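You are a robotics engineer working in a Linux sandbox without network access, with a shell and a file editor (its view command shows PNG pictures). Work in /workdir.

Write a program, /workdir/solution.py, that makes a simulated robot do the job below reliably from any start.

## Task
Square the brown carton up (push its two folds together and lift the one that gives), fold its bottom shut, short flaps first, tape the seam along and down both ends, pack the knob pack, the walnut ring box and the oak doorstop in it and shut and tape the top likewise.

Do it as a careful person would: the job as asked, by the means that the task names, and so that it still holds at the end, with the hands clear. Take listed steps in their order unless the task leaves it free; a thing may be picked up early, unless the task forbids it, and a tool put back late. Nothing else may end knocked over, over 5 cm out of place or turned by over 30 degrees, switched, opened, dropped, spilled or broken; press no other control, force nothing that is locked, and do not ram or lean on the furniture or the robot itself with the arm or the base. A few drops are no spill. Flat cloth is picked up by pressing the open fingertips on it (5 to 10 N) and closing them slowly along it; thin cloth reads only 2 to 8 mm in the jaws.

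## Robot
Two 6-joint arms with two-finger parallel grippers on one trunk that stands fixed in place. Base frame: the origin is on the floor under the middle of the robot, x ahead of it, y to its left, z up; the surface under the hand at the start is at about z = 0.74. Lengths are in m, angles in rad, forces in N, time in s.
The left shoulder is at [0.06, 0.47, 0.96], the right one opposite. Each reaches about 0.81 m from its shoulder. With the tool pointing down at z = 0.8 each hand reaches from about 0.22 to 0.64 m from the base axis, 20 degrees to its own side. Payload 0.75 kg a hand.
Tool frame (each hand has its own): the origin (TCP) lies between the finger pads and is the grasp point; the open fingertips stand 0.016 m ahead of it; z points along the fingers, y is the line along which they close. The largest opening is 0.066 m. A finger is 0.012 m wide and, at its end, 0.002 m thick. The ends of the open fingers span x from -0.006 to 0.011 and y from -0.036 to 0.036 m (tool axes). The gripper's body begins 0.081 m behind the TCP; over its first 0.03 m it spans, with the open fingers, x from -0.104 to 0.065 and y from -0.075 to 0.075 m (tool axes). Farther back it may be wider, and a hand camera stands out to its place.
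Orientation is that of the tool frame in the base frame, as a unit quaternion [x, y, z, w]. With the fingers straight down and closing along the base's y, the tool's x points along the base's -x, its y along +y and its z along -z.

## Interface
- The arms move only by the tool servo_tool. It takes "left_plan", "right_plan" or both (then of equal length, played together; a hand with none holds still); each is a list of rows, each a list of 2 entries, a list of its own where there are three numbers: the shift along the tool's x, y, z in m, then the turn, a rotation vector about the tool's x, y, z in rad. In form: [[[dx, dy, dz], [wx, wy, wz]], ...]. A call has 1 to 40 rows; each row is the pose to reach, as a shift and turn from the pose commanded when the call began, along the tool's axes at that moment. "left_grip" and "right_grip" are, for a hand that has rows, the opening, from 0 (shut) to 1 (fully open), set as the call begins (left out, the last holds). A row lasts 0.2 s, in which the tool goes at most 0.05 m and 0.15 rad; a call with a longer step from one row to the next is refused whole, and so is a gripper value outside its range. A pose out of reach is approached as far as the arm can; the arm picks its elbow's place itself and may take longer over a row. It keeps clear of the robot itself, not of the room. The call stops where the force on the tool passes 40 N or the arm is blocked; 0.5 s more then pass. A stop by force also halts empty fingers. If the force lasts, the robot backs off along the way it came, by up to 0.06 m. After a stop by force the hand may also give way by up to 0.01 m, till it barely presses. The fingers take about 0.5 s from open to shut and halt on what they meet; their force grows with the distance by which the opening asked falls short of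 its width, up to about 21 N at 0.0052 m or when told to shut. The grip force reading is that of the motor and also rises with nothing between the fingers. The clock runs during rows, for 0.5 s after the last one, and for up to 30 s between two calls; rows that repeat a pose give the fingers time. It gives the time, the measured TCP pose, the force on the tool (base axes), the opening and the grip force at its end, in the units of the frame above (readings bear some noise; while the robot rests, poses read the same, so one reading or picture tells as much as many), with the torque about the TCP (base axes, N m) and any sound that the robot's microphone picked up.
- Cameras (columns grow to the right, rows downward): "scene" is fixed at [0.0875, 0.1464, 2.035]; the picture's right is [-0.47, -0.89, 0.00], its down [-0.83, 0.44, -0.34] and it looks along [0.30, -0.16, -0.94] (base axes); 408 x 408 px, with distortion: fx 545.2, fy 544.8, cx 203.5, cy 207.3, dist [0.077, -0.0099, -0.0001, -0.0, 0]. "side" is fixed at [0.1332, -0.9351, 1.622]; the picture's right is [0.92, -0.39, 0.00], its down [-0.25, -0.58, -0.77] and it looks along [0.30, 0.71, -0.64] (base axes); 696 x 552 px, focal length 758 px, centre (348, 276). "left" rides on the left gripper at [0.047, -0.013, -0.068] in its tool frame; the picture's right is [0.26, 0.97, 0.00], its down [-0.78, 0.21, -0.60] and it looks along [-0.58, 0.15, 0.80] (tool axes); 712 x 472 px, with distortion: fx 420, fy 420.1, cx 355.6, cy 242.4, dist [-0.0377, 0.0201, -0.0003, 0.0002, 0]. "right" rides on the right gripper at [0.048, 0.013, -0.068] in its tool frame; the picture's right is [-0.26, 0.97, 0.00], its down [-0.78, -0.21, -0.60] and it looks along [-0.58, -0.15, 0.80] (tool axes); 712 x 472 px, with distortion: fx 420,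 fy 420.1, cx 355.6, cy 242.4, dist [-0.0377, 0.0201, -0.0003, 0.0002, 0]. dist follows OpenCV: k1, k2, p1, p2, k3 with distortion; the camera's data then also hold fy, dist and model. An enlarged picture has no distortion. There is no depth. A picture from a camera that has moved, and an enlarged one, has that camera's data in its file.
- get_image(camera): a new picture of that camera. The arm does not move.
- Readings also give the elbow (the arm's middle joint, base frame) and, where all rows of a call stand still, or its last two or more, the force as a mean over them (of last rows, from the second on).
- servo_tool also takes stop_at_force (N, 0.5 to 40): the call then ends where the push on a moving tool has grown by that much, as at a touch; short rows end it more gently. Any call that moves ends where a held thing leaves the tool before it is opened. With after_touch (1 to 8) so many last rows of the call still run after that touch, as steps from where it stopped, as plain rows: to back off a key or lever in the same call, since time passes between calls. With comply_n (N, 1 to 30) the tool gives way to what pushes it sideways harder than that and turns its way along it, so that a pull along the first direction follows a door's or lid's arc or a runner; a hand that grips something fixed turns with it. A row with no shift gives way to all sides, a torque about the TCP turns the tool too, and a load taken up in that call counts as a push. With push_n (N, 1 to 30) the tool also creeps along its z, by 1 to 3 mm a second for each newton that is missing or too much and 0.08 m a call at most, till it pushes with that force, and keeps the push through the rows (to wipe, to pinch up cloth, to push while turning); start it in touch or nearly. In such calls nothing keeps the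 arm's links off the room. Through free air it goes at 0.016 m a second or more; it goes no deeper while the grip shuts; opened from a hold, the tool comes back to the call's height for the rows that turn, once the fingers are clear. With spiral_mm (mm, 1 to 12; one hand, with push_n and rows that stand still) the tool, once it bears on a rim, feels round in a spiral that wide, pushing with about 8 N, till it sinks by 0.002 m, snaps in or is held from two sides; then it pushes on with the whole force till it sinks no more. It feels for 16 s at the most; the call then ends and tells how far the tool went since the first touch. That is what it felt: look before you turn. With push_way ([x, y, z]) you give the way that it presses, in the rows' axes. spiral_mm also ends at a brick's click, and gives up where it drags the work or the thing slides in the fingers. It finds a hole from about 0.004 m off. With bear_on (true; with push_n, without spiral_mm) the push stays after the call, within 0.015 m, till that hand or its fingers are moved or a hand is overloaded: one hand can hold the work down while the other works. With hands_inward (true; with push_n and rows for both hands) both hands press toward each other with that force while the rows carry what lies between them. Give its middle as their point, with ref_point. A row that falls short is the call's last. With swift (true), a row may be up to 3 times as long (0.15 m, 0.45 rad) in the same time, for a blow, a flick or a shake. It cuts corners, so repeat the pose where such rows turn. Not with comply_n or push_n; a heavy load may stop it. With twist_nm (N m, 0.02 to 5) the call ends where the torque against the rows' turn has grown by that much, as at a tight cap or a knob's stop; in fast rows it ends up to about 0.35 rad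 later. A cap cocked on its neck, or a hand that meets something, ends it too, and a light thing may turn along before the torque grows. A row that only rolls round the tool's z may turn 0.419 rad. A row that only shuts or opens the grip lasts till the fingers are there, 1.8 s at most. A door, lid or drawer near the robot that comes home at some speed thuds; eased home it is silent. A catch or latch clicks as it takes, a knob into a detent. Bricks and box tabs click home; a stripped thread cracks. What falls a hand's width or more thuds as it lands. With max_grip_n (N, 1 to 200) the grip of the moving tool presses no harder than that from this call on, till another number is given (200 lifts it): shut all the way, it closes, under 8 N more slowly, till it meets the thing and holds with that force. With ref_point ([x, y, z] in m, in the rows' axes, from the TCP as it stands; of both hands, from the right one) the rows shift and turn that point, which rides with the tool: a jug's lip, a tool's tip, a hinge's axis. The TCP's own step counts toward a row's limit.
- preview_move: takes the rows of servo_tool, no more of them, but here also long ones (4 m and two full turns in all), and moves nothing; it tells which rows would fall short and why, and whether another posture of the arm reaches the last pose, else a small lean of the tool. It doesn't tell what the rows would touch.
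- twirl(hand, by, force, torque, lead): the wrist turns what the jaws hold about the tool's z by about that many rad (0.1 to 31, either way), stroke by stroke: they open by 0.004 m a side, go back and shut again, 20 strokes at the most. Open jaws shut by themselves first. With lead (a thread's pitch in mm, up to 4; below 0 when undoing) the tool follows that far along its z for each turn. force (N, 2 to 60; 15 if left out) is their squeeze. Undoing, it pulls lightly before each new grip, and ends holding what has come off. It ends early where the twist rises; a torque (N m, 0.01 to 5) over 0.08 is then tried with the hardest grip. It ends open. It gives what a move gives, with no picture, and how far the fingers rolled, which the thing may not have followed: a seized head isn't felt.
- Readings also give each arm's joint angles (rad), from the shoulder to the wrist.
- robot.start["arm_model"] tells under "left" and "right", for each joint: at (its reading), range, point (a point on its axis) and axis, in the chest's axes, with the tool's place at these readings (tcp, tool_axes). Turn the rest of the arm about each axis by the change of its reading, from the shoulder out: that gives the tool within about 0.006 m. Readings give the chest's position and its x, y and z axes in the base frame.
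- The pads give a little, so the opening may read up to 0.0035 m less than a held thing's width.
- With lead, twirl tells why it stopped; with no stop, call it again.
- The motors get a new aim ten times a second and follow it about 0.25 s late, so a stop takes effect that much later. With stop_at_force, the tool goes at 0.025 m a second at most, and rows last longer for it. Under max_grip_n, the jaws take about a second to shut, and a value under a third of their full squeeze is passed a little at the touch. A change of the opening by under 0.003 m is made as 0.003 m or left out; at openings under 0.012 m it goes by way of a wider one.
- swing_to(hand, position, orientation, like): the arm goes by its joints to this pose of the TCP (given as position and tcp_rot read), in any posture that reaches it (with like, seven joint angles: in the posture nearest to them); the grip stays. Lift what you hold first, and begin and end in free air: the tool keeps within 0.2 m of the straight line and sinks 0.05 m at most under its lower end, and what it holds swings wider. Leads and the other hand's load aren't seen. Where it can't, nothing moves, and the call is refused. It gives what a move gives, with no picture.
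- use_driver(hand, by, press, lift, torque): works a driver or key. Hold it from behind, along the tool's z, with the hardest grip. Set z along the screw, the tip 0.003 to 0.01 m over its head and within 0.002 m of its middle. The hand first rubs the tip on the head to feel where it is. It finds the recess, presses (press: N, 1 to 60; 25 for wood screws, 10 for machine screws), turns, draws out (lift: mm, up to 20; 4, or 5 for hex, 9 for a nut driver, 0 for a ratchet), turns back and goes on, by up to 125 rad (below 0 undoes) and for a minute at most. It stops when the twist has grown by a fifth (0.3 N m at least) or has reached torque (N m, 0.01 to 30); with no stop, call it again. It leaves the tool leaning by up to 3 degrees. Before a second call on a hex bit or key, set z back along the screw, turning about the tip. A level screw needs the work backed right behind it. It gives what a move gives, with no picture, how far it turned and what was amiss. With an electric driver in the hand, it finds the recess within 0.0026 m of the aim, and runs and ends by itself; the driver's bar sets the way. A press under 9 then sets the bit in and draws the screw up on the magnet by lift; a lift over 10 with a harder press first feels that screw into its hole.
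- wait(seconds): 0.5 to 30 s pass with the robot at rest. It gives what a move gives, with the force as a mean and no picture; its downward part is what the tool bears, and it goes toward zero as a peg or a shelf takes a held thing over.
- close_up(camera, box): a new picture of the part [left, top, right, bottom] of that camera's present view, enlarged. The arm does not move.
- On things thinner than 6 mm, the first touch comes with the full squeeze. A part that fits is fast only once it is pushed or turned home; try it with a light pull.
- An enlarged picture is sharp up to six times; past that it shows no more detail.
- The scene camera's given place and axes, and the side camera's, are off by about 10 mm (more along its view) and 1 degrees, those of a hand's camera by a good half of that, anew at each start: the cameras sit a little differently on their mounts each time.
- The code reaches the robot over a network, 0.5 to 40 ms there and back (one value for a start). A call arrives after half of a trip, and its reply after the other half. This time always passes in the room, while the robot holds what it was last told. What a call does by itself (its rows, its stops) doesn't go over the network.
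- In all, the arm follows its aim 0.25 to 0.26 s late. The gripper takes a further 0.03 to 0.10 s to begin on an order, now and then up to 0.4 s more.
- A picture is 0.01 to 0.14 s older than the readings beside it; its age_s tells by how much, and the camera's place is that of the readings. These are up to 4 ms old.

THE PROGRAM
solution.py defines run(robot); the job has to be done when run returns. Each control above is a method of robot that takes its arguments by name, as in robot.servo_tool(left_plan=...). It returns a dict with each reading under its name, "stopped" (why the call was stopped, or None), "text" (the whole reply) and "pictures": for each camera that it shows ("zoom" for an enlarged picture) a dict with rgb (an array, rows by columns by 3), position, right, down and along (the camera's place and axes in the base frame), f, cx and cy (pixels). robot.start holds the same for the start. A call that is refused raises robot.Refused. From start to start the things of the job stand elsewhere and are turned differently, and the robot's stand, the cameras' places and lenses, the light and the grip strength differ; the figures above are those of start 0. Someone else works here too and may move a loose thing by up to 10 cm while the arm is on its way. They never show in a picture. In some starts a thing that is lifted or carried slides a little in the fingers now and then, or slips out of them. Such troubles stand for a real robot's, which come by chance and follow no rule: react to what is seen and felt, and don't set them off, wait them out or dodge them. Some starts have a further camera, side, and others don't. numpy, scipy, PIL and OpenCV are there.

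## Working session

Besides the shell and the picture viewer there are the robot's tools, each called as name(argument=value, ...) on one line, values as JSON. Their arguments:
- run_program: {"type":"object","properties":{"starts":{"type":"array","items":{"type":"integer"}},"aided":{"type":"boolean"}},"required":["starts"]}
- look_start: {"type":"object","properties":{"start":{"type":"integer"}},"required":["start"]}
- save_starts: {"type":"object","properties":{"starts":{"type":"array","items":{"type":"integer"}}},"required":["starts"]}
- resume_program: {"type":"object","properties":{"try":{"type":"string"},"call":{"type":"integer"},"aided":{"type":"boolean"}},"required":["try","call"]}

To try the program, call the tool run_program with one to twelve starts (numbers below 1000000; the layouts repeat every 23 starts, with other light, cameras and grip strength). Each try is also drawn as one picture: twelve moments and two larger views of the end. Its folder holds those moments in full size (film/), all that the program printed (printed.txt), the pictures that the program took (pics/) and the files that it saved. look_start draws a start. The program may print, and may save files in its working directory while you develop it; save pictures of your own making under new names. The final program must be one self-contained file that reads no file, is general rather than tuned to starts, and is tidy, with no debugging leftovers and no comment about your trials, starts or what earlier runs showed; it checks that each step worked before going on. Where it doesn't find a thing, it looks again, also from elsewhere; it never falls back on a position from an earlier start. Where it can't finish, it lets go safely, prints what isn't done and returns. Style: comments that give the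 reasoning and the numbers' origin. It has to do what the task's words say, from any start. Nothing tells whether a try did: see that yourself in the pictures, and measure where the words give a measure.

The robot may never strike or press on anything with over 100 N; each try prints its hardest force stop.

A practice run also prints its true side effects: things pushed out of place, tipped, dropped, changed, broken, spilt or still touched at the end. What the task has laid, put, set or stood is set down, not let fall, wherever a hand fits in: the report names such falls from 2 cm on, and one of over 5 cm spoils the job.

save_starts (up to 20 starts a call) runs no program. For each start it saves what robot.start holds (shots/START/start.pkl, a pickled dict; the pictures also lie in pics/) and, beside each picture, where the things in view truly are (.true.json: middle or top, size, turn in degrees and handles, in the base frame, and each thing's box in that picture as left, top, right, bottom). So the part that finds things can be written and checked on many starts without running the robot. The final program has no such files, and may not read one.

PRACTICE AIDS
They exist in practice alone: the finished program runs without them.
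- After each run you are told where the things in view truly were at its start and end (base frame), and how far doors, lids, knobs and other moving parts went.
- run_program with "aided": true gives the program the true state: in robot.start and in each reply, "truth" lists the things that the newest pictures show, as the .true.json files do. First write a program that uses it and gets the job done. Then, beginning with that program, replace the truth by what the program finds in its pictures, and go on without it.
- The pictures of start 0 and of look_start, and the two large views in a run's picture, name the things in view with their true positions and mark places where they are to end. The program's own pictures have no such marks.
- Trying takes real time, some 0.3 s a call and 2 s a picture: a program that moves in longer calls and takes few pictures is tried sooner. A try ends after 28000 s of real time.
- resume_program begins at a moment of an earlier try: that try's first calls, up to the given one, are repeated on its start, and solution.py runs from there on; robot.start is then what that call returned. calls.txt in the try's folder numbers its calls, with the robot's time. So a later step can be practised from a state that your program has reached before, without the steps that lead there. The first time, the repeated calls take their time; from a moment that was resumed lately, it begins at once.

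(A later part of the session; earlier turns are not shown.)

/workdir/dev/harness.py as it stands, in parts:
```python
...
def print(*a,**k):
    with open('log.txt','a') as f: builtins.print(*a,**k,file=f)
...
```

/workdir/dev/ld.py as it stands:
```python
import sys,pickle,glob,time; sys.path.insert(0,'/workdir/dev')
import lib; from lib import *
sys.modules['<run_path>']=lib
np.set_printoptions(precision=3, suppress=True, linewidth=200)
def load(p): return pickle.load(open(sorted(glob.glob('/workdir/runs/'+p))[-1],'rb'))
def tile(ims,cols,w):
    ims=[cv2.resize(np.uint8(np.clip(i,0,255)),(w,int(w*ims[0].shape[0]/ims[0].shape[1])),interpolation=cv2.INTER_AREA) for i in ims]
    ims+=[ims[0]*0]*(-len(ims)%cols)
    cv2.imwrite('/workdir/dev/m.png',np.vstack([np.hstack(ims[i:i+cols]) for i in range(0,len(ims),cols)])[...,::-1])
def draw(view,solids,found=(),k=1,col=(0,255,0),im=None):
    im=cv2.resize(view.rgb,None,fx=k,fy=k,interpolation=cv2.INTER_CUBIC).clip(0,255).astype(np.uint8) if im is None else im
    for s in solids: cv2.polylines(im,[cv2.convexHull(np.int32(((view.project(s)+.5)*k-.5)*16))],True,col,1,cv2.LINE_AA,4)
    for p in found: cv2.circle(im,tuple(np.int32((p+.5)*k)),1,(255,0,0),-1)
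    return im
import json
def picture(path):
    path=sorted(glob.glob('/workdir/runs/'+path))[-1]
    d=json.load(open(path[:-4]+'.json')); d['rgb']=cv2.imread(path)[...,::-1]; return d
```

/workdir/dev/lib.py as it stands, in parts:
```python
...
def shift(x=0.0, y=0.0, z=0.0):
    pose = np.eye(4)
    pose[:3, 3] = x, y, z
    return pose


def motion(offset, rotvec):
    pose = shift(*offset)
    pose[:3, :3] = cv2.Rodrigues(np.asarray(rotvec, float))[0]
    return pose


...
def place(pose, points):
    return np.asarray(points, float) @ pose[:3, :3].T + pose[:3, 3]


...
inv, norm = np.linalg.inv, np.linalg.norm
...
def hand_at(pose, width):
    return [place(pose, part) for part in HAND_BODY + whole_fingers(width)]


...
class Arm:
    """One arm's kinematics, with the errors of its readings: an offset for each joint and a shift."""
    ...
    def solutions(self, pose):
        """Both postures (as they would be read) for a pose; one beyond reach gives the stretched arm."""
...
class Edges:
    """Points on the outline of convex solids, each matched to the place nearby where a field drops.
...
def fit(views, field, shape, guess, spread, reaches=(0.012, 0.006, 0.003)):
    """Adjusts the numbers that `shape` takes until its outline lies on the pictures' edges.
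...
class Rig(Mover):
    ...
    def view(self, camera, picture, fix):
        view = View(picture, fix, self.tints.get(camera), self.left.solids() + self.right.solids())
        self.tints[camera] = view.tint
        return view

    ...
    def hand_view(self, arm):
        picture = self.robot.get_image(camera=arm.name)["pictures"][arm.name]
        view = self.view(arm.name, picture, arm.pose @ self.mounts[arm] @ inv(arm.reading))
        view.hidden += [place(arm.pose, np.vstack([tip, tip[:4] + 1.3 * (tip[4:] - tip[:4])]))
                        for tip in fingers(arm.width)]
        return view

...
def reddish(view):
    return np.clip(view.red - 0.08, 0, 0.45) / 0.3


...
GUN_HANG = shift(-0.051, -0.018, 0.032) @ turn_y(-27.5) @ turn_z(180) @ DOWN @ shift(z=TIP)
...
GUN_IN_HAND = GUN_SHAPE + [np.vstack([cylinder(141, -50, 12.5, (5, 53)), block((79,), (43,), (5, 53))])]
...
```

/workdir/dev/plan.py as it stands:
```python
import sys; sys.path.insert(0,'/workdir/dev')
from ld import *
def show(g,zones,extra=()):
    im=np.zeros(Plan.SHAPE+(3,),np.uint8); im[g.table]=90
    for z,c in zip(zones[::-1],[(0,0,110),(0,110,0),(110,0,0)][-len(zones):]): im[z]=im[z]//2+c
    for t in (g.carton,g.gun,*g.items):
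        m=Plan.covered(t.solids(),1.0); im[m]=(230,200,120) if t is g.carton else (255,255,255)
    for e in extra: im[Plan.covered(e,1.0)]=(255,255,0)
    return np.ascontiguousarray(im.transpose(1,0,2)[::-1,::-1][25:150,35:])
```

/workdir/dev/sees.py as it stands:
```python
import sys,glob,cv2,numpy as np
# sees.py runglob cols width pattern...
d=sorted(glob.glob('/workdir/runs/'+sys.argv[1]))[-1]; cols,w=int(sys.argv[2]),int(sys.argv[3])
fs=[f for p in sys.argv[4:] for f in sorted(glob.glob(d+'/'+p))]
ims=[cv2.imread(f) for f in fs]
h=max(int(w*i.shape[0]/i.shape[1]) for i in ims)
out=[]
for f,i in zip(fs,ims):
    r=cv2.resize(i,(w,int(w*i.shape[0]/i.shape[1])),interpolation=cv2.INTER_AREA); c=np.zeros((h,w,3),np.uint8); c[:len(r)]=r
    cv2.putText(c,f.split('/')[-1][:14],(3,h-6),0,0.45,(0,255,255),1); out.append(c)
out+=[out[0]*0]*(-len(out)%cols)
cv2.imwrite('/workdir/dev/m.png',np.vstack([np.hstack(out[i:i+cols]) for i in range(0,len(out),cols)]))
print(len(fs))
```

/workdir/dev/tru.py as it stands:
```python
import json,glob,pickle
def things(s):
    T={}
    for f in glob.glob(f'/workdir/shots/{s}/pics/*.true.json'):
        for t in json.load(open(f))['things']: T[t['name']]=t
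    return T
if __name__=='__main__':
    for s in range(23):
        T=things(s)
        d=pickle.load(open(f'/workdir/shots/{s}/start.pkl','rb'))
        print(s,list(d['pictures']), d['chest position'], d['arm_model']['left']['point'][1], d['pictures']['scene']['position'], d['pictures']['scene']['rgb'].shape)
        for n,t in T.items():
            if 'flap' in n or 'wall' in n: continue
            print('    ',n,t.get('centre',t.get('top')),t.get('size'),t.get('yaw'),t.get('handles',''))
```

```bash
cd /workdir; ls -la --time-style=full-iso runs/087*/log.txt | awk '{print $7,$9}'; nproc; grep -n -A40 '== stand' runs/087_start13/log.txt | cut -c1-150 | tail -28; head -30 runs/087_start1/log.txt | cut -c1-150
```

```text
21:02:51.405421002 runs/087_start0/log.txt
21:12:08.893839378 runs/087_start1/log.txt
21:16:28.682848776 runs/087_start13/log.txt
21:03:25.033431704 runs/087_start4/log.txt
2
38-328 78 : 327 -91 854 -35 90 W 88.5 bb79 fb76 lb89 rb89 bt4 | l 3 1 1 w66 | r 0 -1 -1 w0
39-330 see carton [366 -36] [-35   2  90  90  78  78] 0.91 0.29 | ([0.328, -0.09], -35.0)
40-331 shut : 328 -90 854 -35 90 W 88.5 bb90 fb86 lb90 rb90 bt5 | l 1 -1 -1 w65 | r -1 -2 -2 w0
41-337 held : 327 -92 854 -35 90 W 88.5 bb86 fb90 lb90 rb90 bt4 | l 4 7 0 w66 | r 0 1 5 w0
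42-350 hold seat [ 0  1 -2  1 -7  1] 0.22 ['0.066', '0.022']
43-354 roll [135   5 -62] : 327 -92 854 -35 90 W 88.4 bb86 fb90 lb90 rb90 bt3 | l 5 8 0 w66 | r -3 -2 5 w22
44-359 roll [125 -30 -62] : 327 -92 854 -35 90 W 88.4 bb86 fb90 lb90 rb90 bt3 | l 5 8 0 w66 | r -1 -1 5 w22
45-361 roll [ 85 -12 -62] : 327 -91 854 -35 90 W 88.5 bb86 fb90 lb90 rb90 bt3 | l 5 8 0 w66 | r -15 17 13 w22
46-367 roll [112  24 -50] : 327 -91 854 -35 90 W 88.5 bb86 fb90 lb90 rb90 bt3 | l 5 8 0 w66 | r -6 -3 7 w22
47-370 roll [ 85  26 -35] : 327 -91 854 -35 90 W 88.5 bb86 fb90 lb90 rb90 bt3 | l 5 8 0 w66 | r -7 -4 4 w22
48-372 roll [ 50  -5 -15] : 327 -91 854 -35 90 W 88.5 bb86 fb90 lb90 rb90 bt3 | l 5 8 0 w65 | r -15 3 -14 w22
49-376 roll [-20  -5   0] : 340 -68 854 -38 92 W 89.2 bb90 fb91 lb101 rb98 bt20 | l 18 14 3 w66 | r -45 31 -11 w23
50-377 STOP stopped in row 3 (right hand): the arm was blocked; the commanded pose is now the measured one
51-377 PLAY stopped in row 3 (right hand): the arm was blocked; the commanded pose is now the measured one
52-    right 0 20 plan [ 1.0686  0.0086  1.7223 -0.3556  0.3405  0.3517] read [ 0.878  0.021  1.745 -0.318  0.34   0.262]
53-377 FAIL shut>seal>lay_tape>roll : stopped in row 3 (right hand): the arm was blocked; the commanded pose is now the measured one
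54-Trouble: stopped in row 3 (right hand): the arm was blocked; the commanded pose is now the measured one
55-390 gun back : 313 -90 854 -41 90 W None fb53 rb89 | l 4 -1 1 w66 | r 14 11 13 w50
56-417 45 : 326 -80 854 -35 90 W 87.0 bb52 fb53 lb89 rb89 bt8 | l 0 0 1 w66 | r -1 -2 3 w0
57-422 62 : 325 -80 854 -36 90 W 88.3 bb64 fb62 lb89 rb89 bt8 | l 1 0 2 w66 | r 0 -1 4 w0
58-425 78 : 325 -80 854 -36 90 W 88.1 bb74 fb76 lb89 rb89 bt8 | l -1 -2 -3 w65 | r 0 0 1 w0
59-427 see carton [364 -25] [-36   2  90  90  76  80] 0.92 0.30 | ([0.326, -0.079], -36.0)
60-428 shut : 326 -79 854 -36 90 W 88.2 bb81 fb88 lb90 rb89 bt9 | l -2 -3 -7 w66 | r -1 -1 0 w0
61-433 held : 325 -80 854 -36 90 W 89.7 bb86 fb90 lb90 rb90 bt8 | l 4 2 -1 w66 | r -2 -1 8 w0
62-447 hold seat [  0   1  -2  -1 -10   0] 0.27 ['0.066', '0.022']
63-451 roll [135   5 -62] : 325 -80 854 -36 90 W 89.7 bb87 fb90 lb90 rb90 bt8 | l 3 1 0 w66 | r -2 -2 2 w22
64-454 roll [125 -30 -62] : 325 -80 854 -36 90 W 89.7 bb87 fb90 lb90 rb90 bt8 | l 3 1 0 w66 | r -2 -1 4 w22
65-456 roll [ 85 -12 -62] : 321 -74 854 -34 90 W 89.7 bb86 fb90 lb90 rb90 bt8 | l 3 1 0 w66 | r -7 9 18 w22
== cal 49
53 see tape g [ 428 -386] [-57] 0.54 0.69 | ([0.425, -0.424], 10.0)
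58 see tape g [ 402 -431] [9] 0.54 0.96 | ([0.425, -0.424], 10.0)
65 see oak do [401 204] [25] 0.60 1.00 | ([0.395, 0.205], -154.0)
68 see oak do [376  80] [-136] 0.13 0.91 | ([0.395, 0.205], -154.0)
84 felt 0.7437 : 457 -94 742 -110 0 W 2.0  | l 0 -3 -8 w0 | r 2 -2 1 w66
93 felt 0.7435 : 457 -94 742 -110 0 W 2.0  | l 0 4 5 w0 | r 5 4 -7 w0
== survey 95
112 hold seat [ 0 -1 -2  0 -1  0] 0.76 ['0.000', '0.053']
114 hold seat [ 1  0 -1  0  0  0] 0.77 ['0.000', '0.053']
126 see carton [ 434 -158] [-111] 0.77 0.61 | 
208 FAIL square_up>drag : the flat carton does not slide into place
Trouble: the flat carton does not slide into place
228 hold seat [ 0  1 -5  0 -2  0] 0.98 ['0.037', '0.000']
230 hold seat [ 3 -1  2  0 13  1] 0.91 ['0.037', '0.000']
255 hold seat [ -4   1 -12   0  -2   0] 0.46 ['0.048', '0.000']
257 hold seat [ -4   1 -12   0  -4   0] 0.79 ['0.048', '0.000']
268 see oak do [508 223] [-174] 0.21 1.00 | ([0.414, 0.202], -147.0)
279 hold seat [ 4  1 -6 -1  7  2] 0.81 ['0.038', '0.000']
279 FAIL set_aside>set_down>approach : the work is out of reach
Trouble: the work is out of reach
284 hold seat [ 4  2 -6 -1  5  2] 0.72 ['0.037', '0.000']
314 hold seat [ 1  1 -4  0 -1  0] 0.85 ['0.053', '0.000']
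314 FAIL set_aside>set_down>approach : the work is out of reach
Trouble: the work is out of reach
319 hold seat [ 0  1 -4 -1 -1  1] 0.86 ['0.052', '0.000']
342 hold seat [ 4  1 -6 -1  7  2] 0.81 ['0.038', '0.000']
342 FAIL set_aside>set_down>approach : the work is out of reach
Trouble: the work is out of reach
347 hold seat [ 4  2 -4 -1  2  2] 0.68 ['0.037', '0.000']
```

```bash
cd /workdir; ls runs/087_start13/pics | grep -E '^(34[89]|350|37[2-8]).*png' | tr '\n' ' '; python3 dev/sees.py '087_start13' 2 640 'pics/349*.png' 'pics/350*.png' 'pics/378*.png' && echo ok;  sed -n 22,37p runs/087_start13/log.txt | cut -c1-150
```

```text
348_scene.png 375_scene.png 376_zoom.png 378_right.png 1
ok
== square 219
239 pinched : 456 9 742 -92 0 W 89.7  | l -1 -1 1 w2 | r 0 0 2 w3
241 carried : 309 -32 872 -90 90 W 89.7 lb-11 rb-12 | l -2 1 6 w3 | r -3 2 5 w3
== stand 246
257 15 : 314 -30 854 -89 90 W 87.6 lb13 rb11 | l 1 0 -3 w0 | r 1 1 3 w0
261 35 : 315 -28 854 -89 90 W 87.0 lb31 rb30 | l -2 -2 -1 w0 | r 0 1 2 w0
263 60 : 315 -28 854 -89 90 W 87.1 lb55 rb54 | l -2 -2 -2 w0 | r 0 1 0 w0
267 85 : 314 -29 854 -89 90 W 87.4 lb81 rb84 | l -2 1 -1 w0 | r 1 -3 2 w0
272 110 : 312 -29 854 -89 90 W 86.9 lb109 rb108 ft2 | l 1 1 2 w0 | r 2 -1 1 w0
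277 135 : 313 -29 854 -89 90 W 86.5 lb135 rb137 | l 1 0 2 w0 | r 0 1 4 w0
279 155 : 312 -29 854 -89 90 W 86.6 lb147 rb148 | l 2 6 1 w0 | r 3 -5 0 w0
284 creased : 311 -28 854 -89 90 W None  | l 0 0 3 w0 | r 0 0 2 w0
310 12 : 329 -87 854 -35 90 W 87.0 bb11 fb14 lb89 rb89 | l 1 -1 4 w66 | r 2 0 1 w0
316 28 : 329 -88 854 -35 90 W 87.9 bb26 fb31 lb89 rb89 | l 1 -1 3 w66 | r 1 -2 1 w0
319 45 : 325 -94 854 -35 90 W 87.2 bb32 fb51 lb89 rb89 ft3 | l 1 2 -2 w66 | r 1 -1 1 w0
325 62 : 325 -93 854 -35 90 W 88.4 bb56 fb64 lb89 rb89 | l 5 3 0 w66 | r 0 0 2 w0
```

View /workdir/dev/m.png

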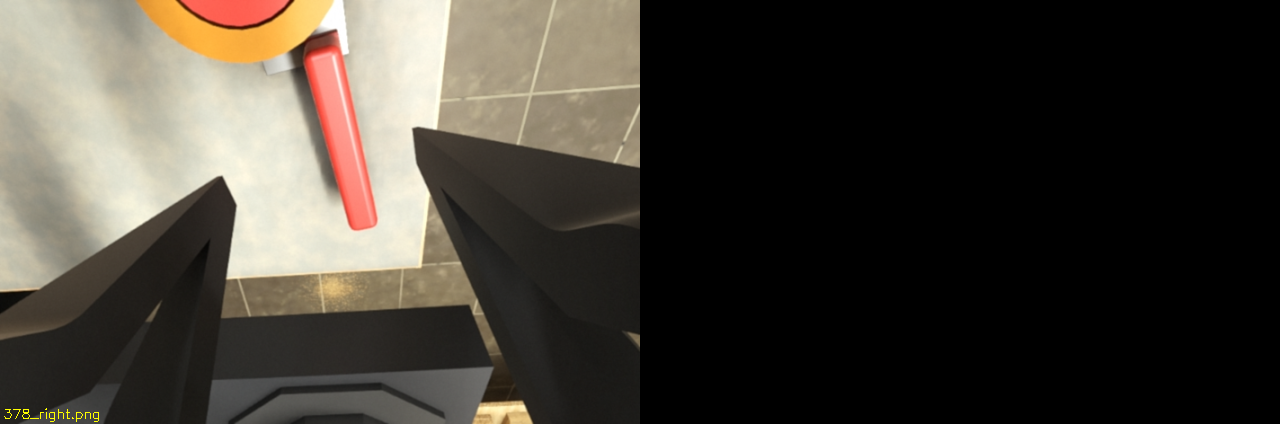

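```bash
cd /workdir/runs/087_start13; sed -n '345,352p;374,380p' calls.txt | cut -c1-150; ls pics | grep png | awk -F_ '$1>300 && $1<400' | tr '\n' ' '; cat pics/378_right.json | cut -c1-300
```

```text
345 640.6 s servo_tool
346 649.2 s servo_tool
347 650.1 s servo_tool
348 652.7 s servo_tool
349 652.7 s get_image
350 652.8 s close_up
351 655.3 s servo_tool
352 656.3 s servo_tool
374 682.7 s servo_tool
375 686.6 s servo_tool
376 686.7 s get_image
377 687.7 s servo_tool
378 687.8 s close_up
379 690.5 s servo_tool
380 693.1 s servo_tool
303_scene.png 308_scene.png 313_scene.png 315_scene.png 320_zoom.png 321_scene.png 322_zoom.png 323_zoom.png 324_zoom.png 325_zoom.png 327_zoom.png 341_zoom.png 344_zoom.png 348_scene.png 354_scene.png 357_scene.png 363_scene.png 366_scene.png 368_zoom.png 369_scene.png 375_scene.png 376_zoom.png 378_right.png 387_right.png 388_zoom.png 393_scene.png 398_scene.png {"position": [0.4643, -0.484, 0.9978], "right": [-0.0527, -0.9986, 0.0038], "down": [-0.7919, 0.0441, 0.6091], "along": [-0.6084, 0.0291, -0.7931], "f": 420.0, "cx": 355.6, "cy": 242.4, "fy": 420.1, "dist": [-0.0377, 0.0201, -0.0003, 0.0002, 0], "model": "radial", "age_s": 0.102}
```

```bash
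cd /workdir; python3 dev/sees.py '087_start13' 3 520 'pics/387*.png' 'pics/388*.png' 'shot_378*' && echo ok
```

```text
3
ok
```

View /workdir/dev/m.png

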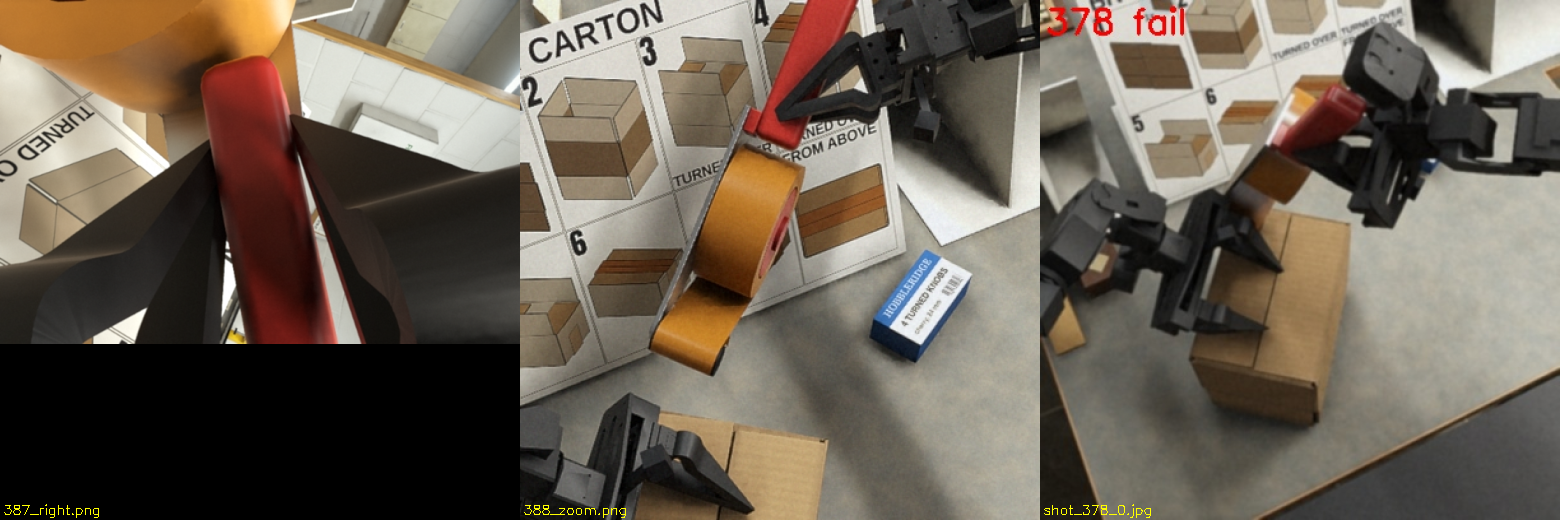

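```bash
cd /workdir/dev; cat >> ld.py <<'E'
def campose(p):
    P=shift(*p['position']); P[:3,:3]=Rotation.from_matrix(np.column_stack([p['right'],p['down'],p['along']])).as_matrix(); return P
def recon(g,arm,run,pic,start):
    """sets the arm to where it was when its hand picture was taken; returns the view"""
    S=pickle.load(open(f'/workdir/shots/{start}/start.pkl','rb')); a0=Arm(arm.name,S)
    mount=inv(a0.reading)@campose(S['pictures'][arm.name]); p=picture(f'{run}/pics/{pic}_{arm.name}.png')
    arm.reading=campose(p)@inv(mount); sol=a0.solutions(arm.reading)
    arm.joints=min(sol,key=lambda q:np.abs(q[3])+10*np.any((q<a0.limits[:,0]-.03)|(q>a0.limits[:,1]+.03)))
    class R: get_image=staticmethod(lambda camera:{'pictures':{camera:p}})
    g.robot=R; return g.hand_view(arm)
E
cat > t9.py <<'E'
from ld import *
g=load('087_start13/at_246.pkl'); arm=g.right; arm.width=0.022
hv=recon(g,arm,'087_start13',387,13); zv=g.view('scene',picture('087_start13/pics/388_zoom.png'),g.scene_fix); zv.hidden=hand_at(arm.pose,0.022)
def solids(x): return [place(arm.pose @ motion(x[:3], x[3:]) @ inv(GUN_HANG), s) for s in GUN_IN_HAND]
best=[]
for views in ([hv],[zv],[hv,zv]):
  for sw in (10,0,-10,-20,-30):
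    x,s,i=fit(views,reddish,solids,np.array([0,0,0,0,np.radians(sw),0]),np.array([0.005, 0.001, 0.005, 0.02, 0.07, 0.02]))
    print(len(views),sw,np.r_[x[:3]*1e3,np.degrees(x[3:])].round(),'%.2f'%s); best.append((s,x))
x=max(best[-5:],key=lambda a:a[0])[1]
tile([cv2.resize(draw(v,solids(x),Edges(v,reddish(v),solids(x),0.003).found),(712,472)) if v is hv else cv2.copyMakeBorder(cv2.resize(draw(v,solids(x),Edges(v,reddish(v),solids(x),0.003).found),(472,472)),0,0,0,240,0) for v in (hv,zv)],2,712)
E
python3 t9.py
```

```text
1 10 [-1.  0.  0. -0. -1.  0.] 0.57
1 0 [ -8.   0.   4.   0. -13.   1.] 0.73
1 -10 [ -8.   1.   4.   0. -14.   0.] 0.68
1 -20 [ -8.   0.   5.   0. -15.   0.] 0.74
1 -30 [ -8.   0.   6.   0. -16.  -0.] 0.81
1 10 [ 2. -0. -7. -0.  7.  0.] 0.10
1 0 [-0.  0. -3.  1. -6.  0.] 0.17
1 -10 [ -4.  -0.  -1.  -1. -17.  -0.] 0.80
1 -20 [ -4.  -0.  -1.  -1. -17.  -0.] 0.81
1 -30 [ -4.   0.  -1.  -1. -17.  -0.] 0.51
2 10 [ 3.  0. -7.  1.  7.  0.] 0.15
2 0 [-1.  2. -3.  1. -7.  1.] 0.27
2 -10 [ -4.   3.  -1.  -1. -17.  -1.] 0.73
2 -20 [ -4.   3.  -1.  -1. -17.  -1.] 0.73
2 -30 [ -4.   1.  -1.  -1. -17.  -1.] 0.66
```

View /workdir/dev/m.png

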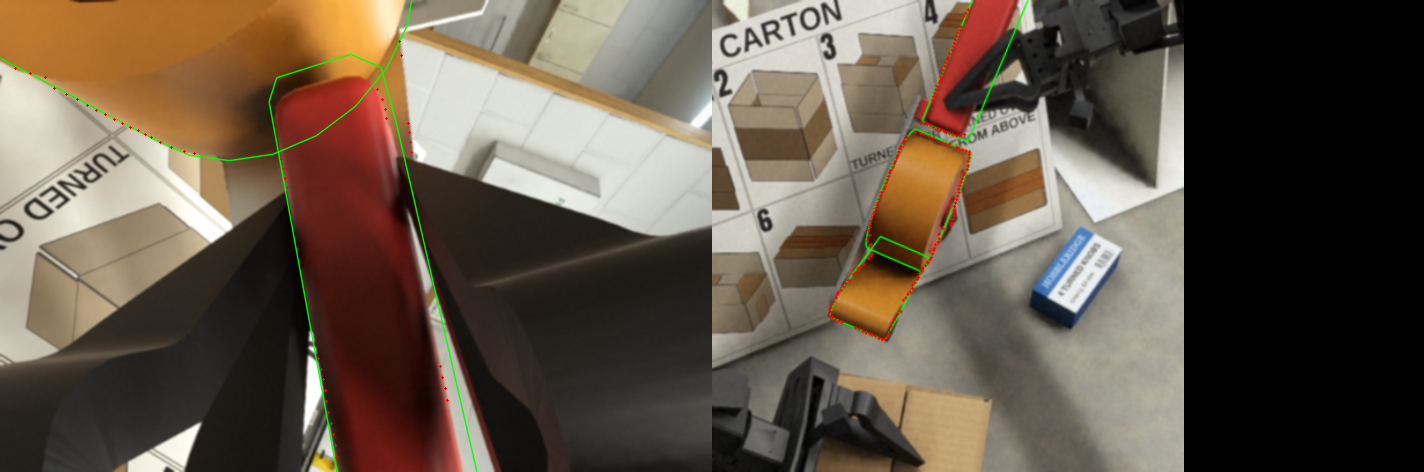

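```bash
cd /workdir; cat > dev/mm.py <<'E'
import sys,glob,cv2,numpy as np
# mm.py cols width globs...   (globs relative to runs/)
cols,w=int(sys.argv[1]),int(sys.argv[2]); fs=[f for p in sys.argv[3:] for f in sorted(glob.glob('/workdir/runs/'+p))]
ims=[cv2.imread(f) for f in fs]; h=max(int(w*i.shape[0]/i.shape[1]) for i in ims); out=[]
for f,i in zip(fs,ims):
    r=cv2.resize(i,(w,int(w*i.shape[0]/i.shape[1])),interpolation=cv2.INTER_AREA); c=np.zeros((h,w,3),np.uint8); c[:len(r)]=r
    cv2.putText(c,f.split('/')[3][4:]+' '+f.split('/')[-1][:12],(3,h-6),0,0.45,(0,255,255),1); out.append(c)
out+=[out[0]*0]*(-len(out)%cols)
cv2.imwrite('/workdir/dev/m.png',np.vstack([np.hstack(out[i:i+cols]) for i in range(0,len(out),cols)])); print(len(fs))
E
python3 dev/mm.py 4 380 '087_start1/see_05[38]*' '087_start4/see_05[6]*' '087_start4/see_061*' '087_start13/see_05[49]*' '087_start1/see_06[58]*'
```

```text
8
```

View /workdir/dev/m.png

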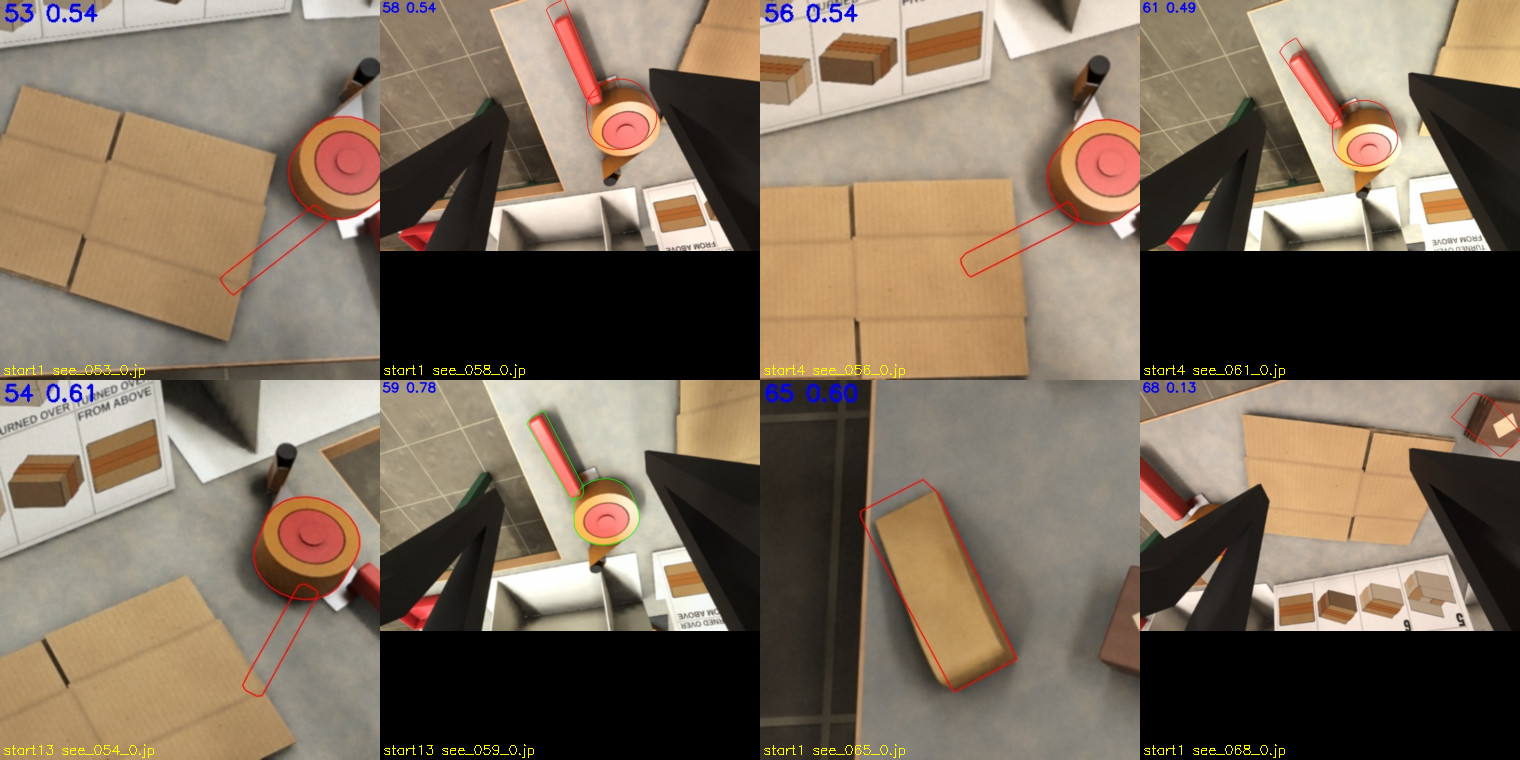

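```bash
cd /workdir/dev; cat sim.py fake.py lay.py tab.py; python3 tab.py | cut -c1-150; grep -v hold ../runs/087_start1/log.txt | sed -n '8,60p' | cut -c1-130 | grep -v -E 'Trouble|FAIL'
```

```text
from lay import *
from plan import show
class Sim(Job):
    def find(s,t): pass
    def find_flat(s): pass
    def succeeds(s,step,*a):
        try: step(*a); return True
        except Failed as e: s.log.append('!'+a[0].name[:4]); return False
    def set_aside(s,item,zones):
        t=time.time(); way,spot=s.plan_move(item,zones); h=item.pose@way.grip
        item.state=np.r_[spot[:2,3],yaw_of(spot)]
        s.log.append('%s/%s%s(%.2f,%.2f)%.0fs'%(item.name[:4],way.arm.name[0],'*' if abs(h[2,1])>.1 else '',*spot[:2,3],time.time()-t))
def simulate(n,seed=None):
    g=layout(n,Sim); g.log=[]; P=Plan.points()
    if seed is not None:
        r=np.random.default_rng(seed); it=g.items[r.integers(3)]; s0=it.state.copy()
        for _ in range(100):
            it.state=s0+np.r_[r.uniform(-.07,.07,2),r.uniform(-30,30)]; c=np.vstack(it.solids())
            if not (Plan.covered(it.solids())&Plan.covered(g.others(it),1,.01)).any() and c[:,0].min()>.28 and c[:,0].max()<.62 and c[:,1].max()<LEFT[n]: break
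        else: it.state=s0
    far=max(.615,np.vstack(g.others(None))[:,0].max()+.025); g.left.far=g.right.far=far
    g.table=(P[...,0]>.282)&(P[...,0]<far-.009)&(P[...,1]<LEFT[n]-.004)&(P[...,1]>LEFT[n]-.8)&(P[...,1]>g.gun.state[1])
    ims=[]
    try:
        for _ in range(5):
            target=g.squaring_place(); path=g.drag_path(target)
            needed=[place(pose, solid) for pose in path for solid in FLAT_SHAPE]
            zones=[Plan.covered(s,margin=0.016) for s in (needed,g.squaring_room(target),STANDING_ROOM)]
            if not ims: ims.append(show(g,zones))
            g.make_room(needed,g.squaring_room(target))
            g.carton.state[:]=*path[-1][:2,3],yaw_of(path[-1])
            if np.all(np.less(distance(g.carton.pose, target), (0.012, 0.08))): break
        g.log.append('|'); g.make_room(g.squaring_room(target)); ims[1:]=[show(g,zones[1:])]
        g.log.append('|'); g.expect(on_table(*WORK,-90),RIM_BOTTOM_UP); g.make_room(STANDING_ROOM); g.log.append('|')
        g.expect(on_table(*WORK,0),RIM_UPRIGHT)
        for item in list(g.items):
            g.rearrange(lambda o: o is item and not any(g.ways(item,item.pose,g.in_the_way_of(item),())),[])
            g.items.remove(item)
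    except Failed as e: g.log.append('FAIL '+str(e))
    print(n,'y%.2f'%target[1,3],' '.join(g.log),flush=True)
    return (ims+ims)[:2]
if __name__=='__main__':
    ns=list(map(int,sys.argv[1:])) or range(23)
    from multiprocessing import Pool
    tile(sum(Pool(2).map(simulate,ns,1),[]),6,260)
import sys; sys.path.insert(0,'/workdir/dev')
from ld import *
from tru import things
class FakeRobot:
    def __init__(s,n): s.start=pickle.load(open(f'/workdir/shots/{n}/start.pkl','rb'))
def ortho(view,cell=0.004):
    P=Plan.points(); return sample(view.rgb,view.project(P),0.0)
if __name__=='__main__':
    ims=[]
    for n in range(23):
        g=Job(FakeRobot(n)); im=ortho(g.scene).astype(np.uint8)
        im=np.ascontiguousarray(im.transpose(1,0,2)[::-1,::-1])[10:165,15:]
        im=np.ascontiguousarray(im)
        for y in (0.15,0.2,0.25,0.3): c=int(299-(y+0.7)/0.004)-15; cv2.line(im,(c,0),(c,8),(255,0,0))
        cv2.putText(im,str(n),(250,20),0,0.6,(255,255,0),1); ims.append(im)
    tile(ims,4,380)
from fake import *
LEFT=[.244,.256,.30,.265,.241,.24,.15,.256,.145,.21,.187,.24,.20,.256,.25,.24,.145,.16,.316,.277,.196,.166,.286]
def layout(n,cls=Job):
    g=cls(FakeRobot(n)); T=things(n)
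    def st(t): c=t.get('centre',t.get('top')); return np.array([c[0],c[1],t['yaw']],float)
    for it in g.items: it.state=st(T[it.name]); it.seen=True
    g.gun.state=st(T['red tape gun']) if 'red tape gun' in T else np.array([.46,LEFT[n]-.70,12.]); g.gun.seen=True
    c=st(T['brown carton']) if 'brown carton' in T else np.array([.44,-.17,-128.])
    c[:2]+=0.064*np.array([cos(c[2]),sin(c[2])]); g.carton.state=c; g.carton.seen=True
    g.leaf=st(T['carton leaflet']) if 'carton leaflet' in T else None
    return g
if __name__=='__main__':
  for n in range(23):
    g=layout(n)
    print(n,[round(np.vstack(t.solids())[:,0].max(),3) for t in (g.carton,*g.items)],round(place(g.gun.pose,ROLLER)[0]+.0125,3),g.leaf is not None and round(g.leaf[0]-.085,3), g.leaf is not None and things(n)['carton leaflet']['size'])
import sys; sys.path.insert(0,'/workdir/dev')
from tru import *
import numpy as np
for s in range(23):
    T=things(s)
    d=pickle.load(open(f'/workdir/shots/{s}/start.pkl','rb'))
    def f(n):
        t=T.get(n)
        if not t: return '-'.ljust(19)
        c=t.get('centre',t.get('top'))
        return f"{c[0]:.2f},{c[1]:+.2f},{t['yaw']:+4.0f}".ljust(19)
    print(f'{s:2d}','S' if 'side' in d['pictures'] else ' ',f('brown carton'),f('red tape gun'),f('knob pack'),f('walnut ring box'),f('oak doorstop'),f('carton leaflet'))
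 0 S 0.39,-0.11,  -2     0.46,-0.46, +14     0.33,+0.20,-173     0.60,+0.18,-127     0.39,+0.10, +30     0.75,-0.15, -90    
 1 S 0.46,-0.09,-110     -                   0.57,+0.14, +24     0.36,+0.08, +71     0.40,+0.20,-154     -                  
 2 S 0.35,-0.09, -94     -                   0.53,+0.06,  +8     0.40,+0.08, -30     0.36,+0.20,+122     -                  
 3 S 0.50,-0.12,-101     0.47,-0.42,  +6     0.50,+0.04, -12     0.31,+0.14, -36     0.47,+0.19,+162     -                  
 4 S 0.47,-0.10,-105     0.46,-0.46, +14     0.43,+0.09,+160     0.31,-0.01, -89     0.51,+0.17,  +7     0.75,-0.16, -92    
 5 S 0.41,-0.12,-118     0.42,-0.41, +10     0.56,+0.19,-176     0.39,+0.21, -65     0.45,+0.09, +39     0.73,-0.16, -93    
 6 S 0.32,-0.14,-101     0.41,-0.54, +15     0.52,-0.07, -52     0.36,+0.03,+142     0.49,+0.10,-169     0.71,-0.25, -90    
 7 S 0.39,-0.14, -90     -                   0.46,+0.03,+169     0.33,+0.15,  -8     0.48,+0.12,-165     -                  
 8 S 0.35,-0.22, -78     0.43,-0.50, +10     0.55,-0.03, -77     0.55,+0.09,-135     0.37,+0.05,+115     0.70,-0.26, -89    
 9 S -                   0.47,-0.54, +11     0.42,-0.04, +14     0.40,+0.05, -91     0.50,+0.09,+129     -                  
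10 S 0.46,-0.19, -74     0.46,-0.49,  +5     0.52,+0.02,+136     0.33,-0.01,  +9     0.46,+0.12,+167     0.74,-0.21, -90    
11 S 0.41,-0.07, -68     -                   0.60,+0.12, -99     0.35,+0.15,+140     0.47,+0.14,  -4     -                  
12 S 0.41,-0.15, -78     -                   0.49,+0.05,+176     0.55,+0.13, -49     0.34,+0.13,+179     -                  
13 S 0.39,-0.09, -90     0.43,-0.46, +10     0.55,+0.01, +97     0.39,+0.18, +20     0.47,+0.12, +88     0.72,-0.15, -90    
14 S 0.42,-0.13, -81     0.50,-0.44, +15     0.61,+0.05, -90     0.37,+0.04, -61     0.47,+0.19,+178     0.82,-0.15, -90    
15 S 0.47,-0.12,-103     0.47,-0.44, +18     0.57,+0.12, +60     0.32,+0.05,  +0     0.48,+0.12, -94     -                  
16 S 0.39,-0.19, -90     -                   0.43,-0.01, -11     0.33,-0.05, +31     0.31,+0.07, +31     -                  
17 S 0.41,-0.17, -92     0.47,-0.48,  +1     0.59,-0.14,+108     0.31,+0.08,+121     0.50,+0.01,-101     0.75,-0.25, -89    
18 S 0.34,-0.10, -21     0.42,-0.37,  +3     0.43,+0.05,+142     0.32,+0.13, +68     0.47,+0.22, -31     0.71,-0.09, -87    
19 S 0.47,-0.13,-105     -                   0.50,+0.05,-122     0.59,+0.17,+112     0.45,+0.17,  -4     -                  
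20 S 0.44,-0.14, -90     -                   0.61,-0.05,+121     0.32,+0.12, +63     0.55,+0.15,+141     -                  
21 S 0.36,-0.20,-110     -                   0.38,-0.03, +15     0.32,+0.09, -55     0.51,+0.03,-110     -                  
22 S 0.39,-0.12, -98     -                   0.55,+0.02,  +0     0.58,+0.19,-159     0.37,+0.10, -85     -                  
== survey 95
126 see carton [ 434 -158] [-111] 0.77 0.61 | 
268 see oak do [508 223] [-174] 0.21 1.00 | ([0.414, 0.202], -147.0)
481 0 : W 2.2  | l 2 0 -4 w0 | r 1 -1 0 w0
483 0 : W 3.0  | l 1 0 -4 w0 | r 0 -1 0 w0
485 15 : W 16.5  | l 0 0 -3 w0 | r -1 -2 2 w0
487 45 : 372 24 742 -90 0 W 49.9  | l 2 0 -1 w0 | r -3 -7 -4 w0
489 55 : 374 20 745 -91 2 W 60.2  | l -3 6 -4 w0 | r -5 -1 -2 w0
491 105 : 367 13 747 -92 3 W 115.8  | l 3 11 -5 w0 | r 4 -7 2 w0
494 145 : 380 42 742 -91 0 W 135.0  | l 1 4 1 w0 | r -10 -2 -15 w0
496 70 : W 86.6  | l 2 3 1 w0 | r -1 -3 9 w0
499 see carton [381  34] [-92  84] 0.37 1.00 | ([0.38, 0.058], -91.0)
== square 501
NOT DONE stand
```

```bash
cd /workdir; ls runs/087_start1 | grep -E 'see_(1[1-9]|20)' | tr '\n' ' '; python3 dev/mm.py 5 300 '087_start1/see_126*' '087_start1/see_1[3-9]?_0*' '087_start1/see_499*' | cat
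```

```text
see_121_0.jpg see_122_0.jpg see_123_0.jpg see_126_0.jpg see_136_0.jpg see_138_0.jpg see_140_0.jpg see_141_0.jpg see_142_0.jpg see_144_0.jpg see_154_0.jpg see_156_0.jpg see_158_0.jpg see_159_0.jpg see_160_0.jpg see_162_0.jpg see_173_0.jpg see_175_0.jpg see_177_0.jpg see_178_0.jpg see_179_0.jpg see_181_0.jpg see_191_0.jpg see_193_0.jpg see_195_0.jpg see_196_0.jpg see_197_0.jpg see_199_0.jpg 26
```

```bash
cd /workdir; python3 dev/mm.py 4 340 '087_start1/see_126*' '087_start1/see_136*' '087_start1/see_154*' '087_start1/see_173*' '087_start1/see_191*' '087_start1/see_199*' '087_start1/shot_209*' '087_start1/see_499*' | cat
```

```text
8
```

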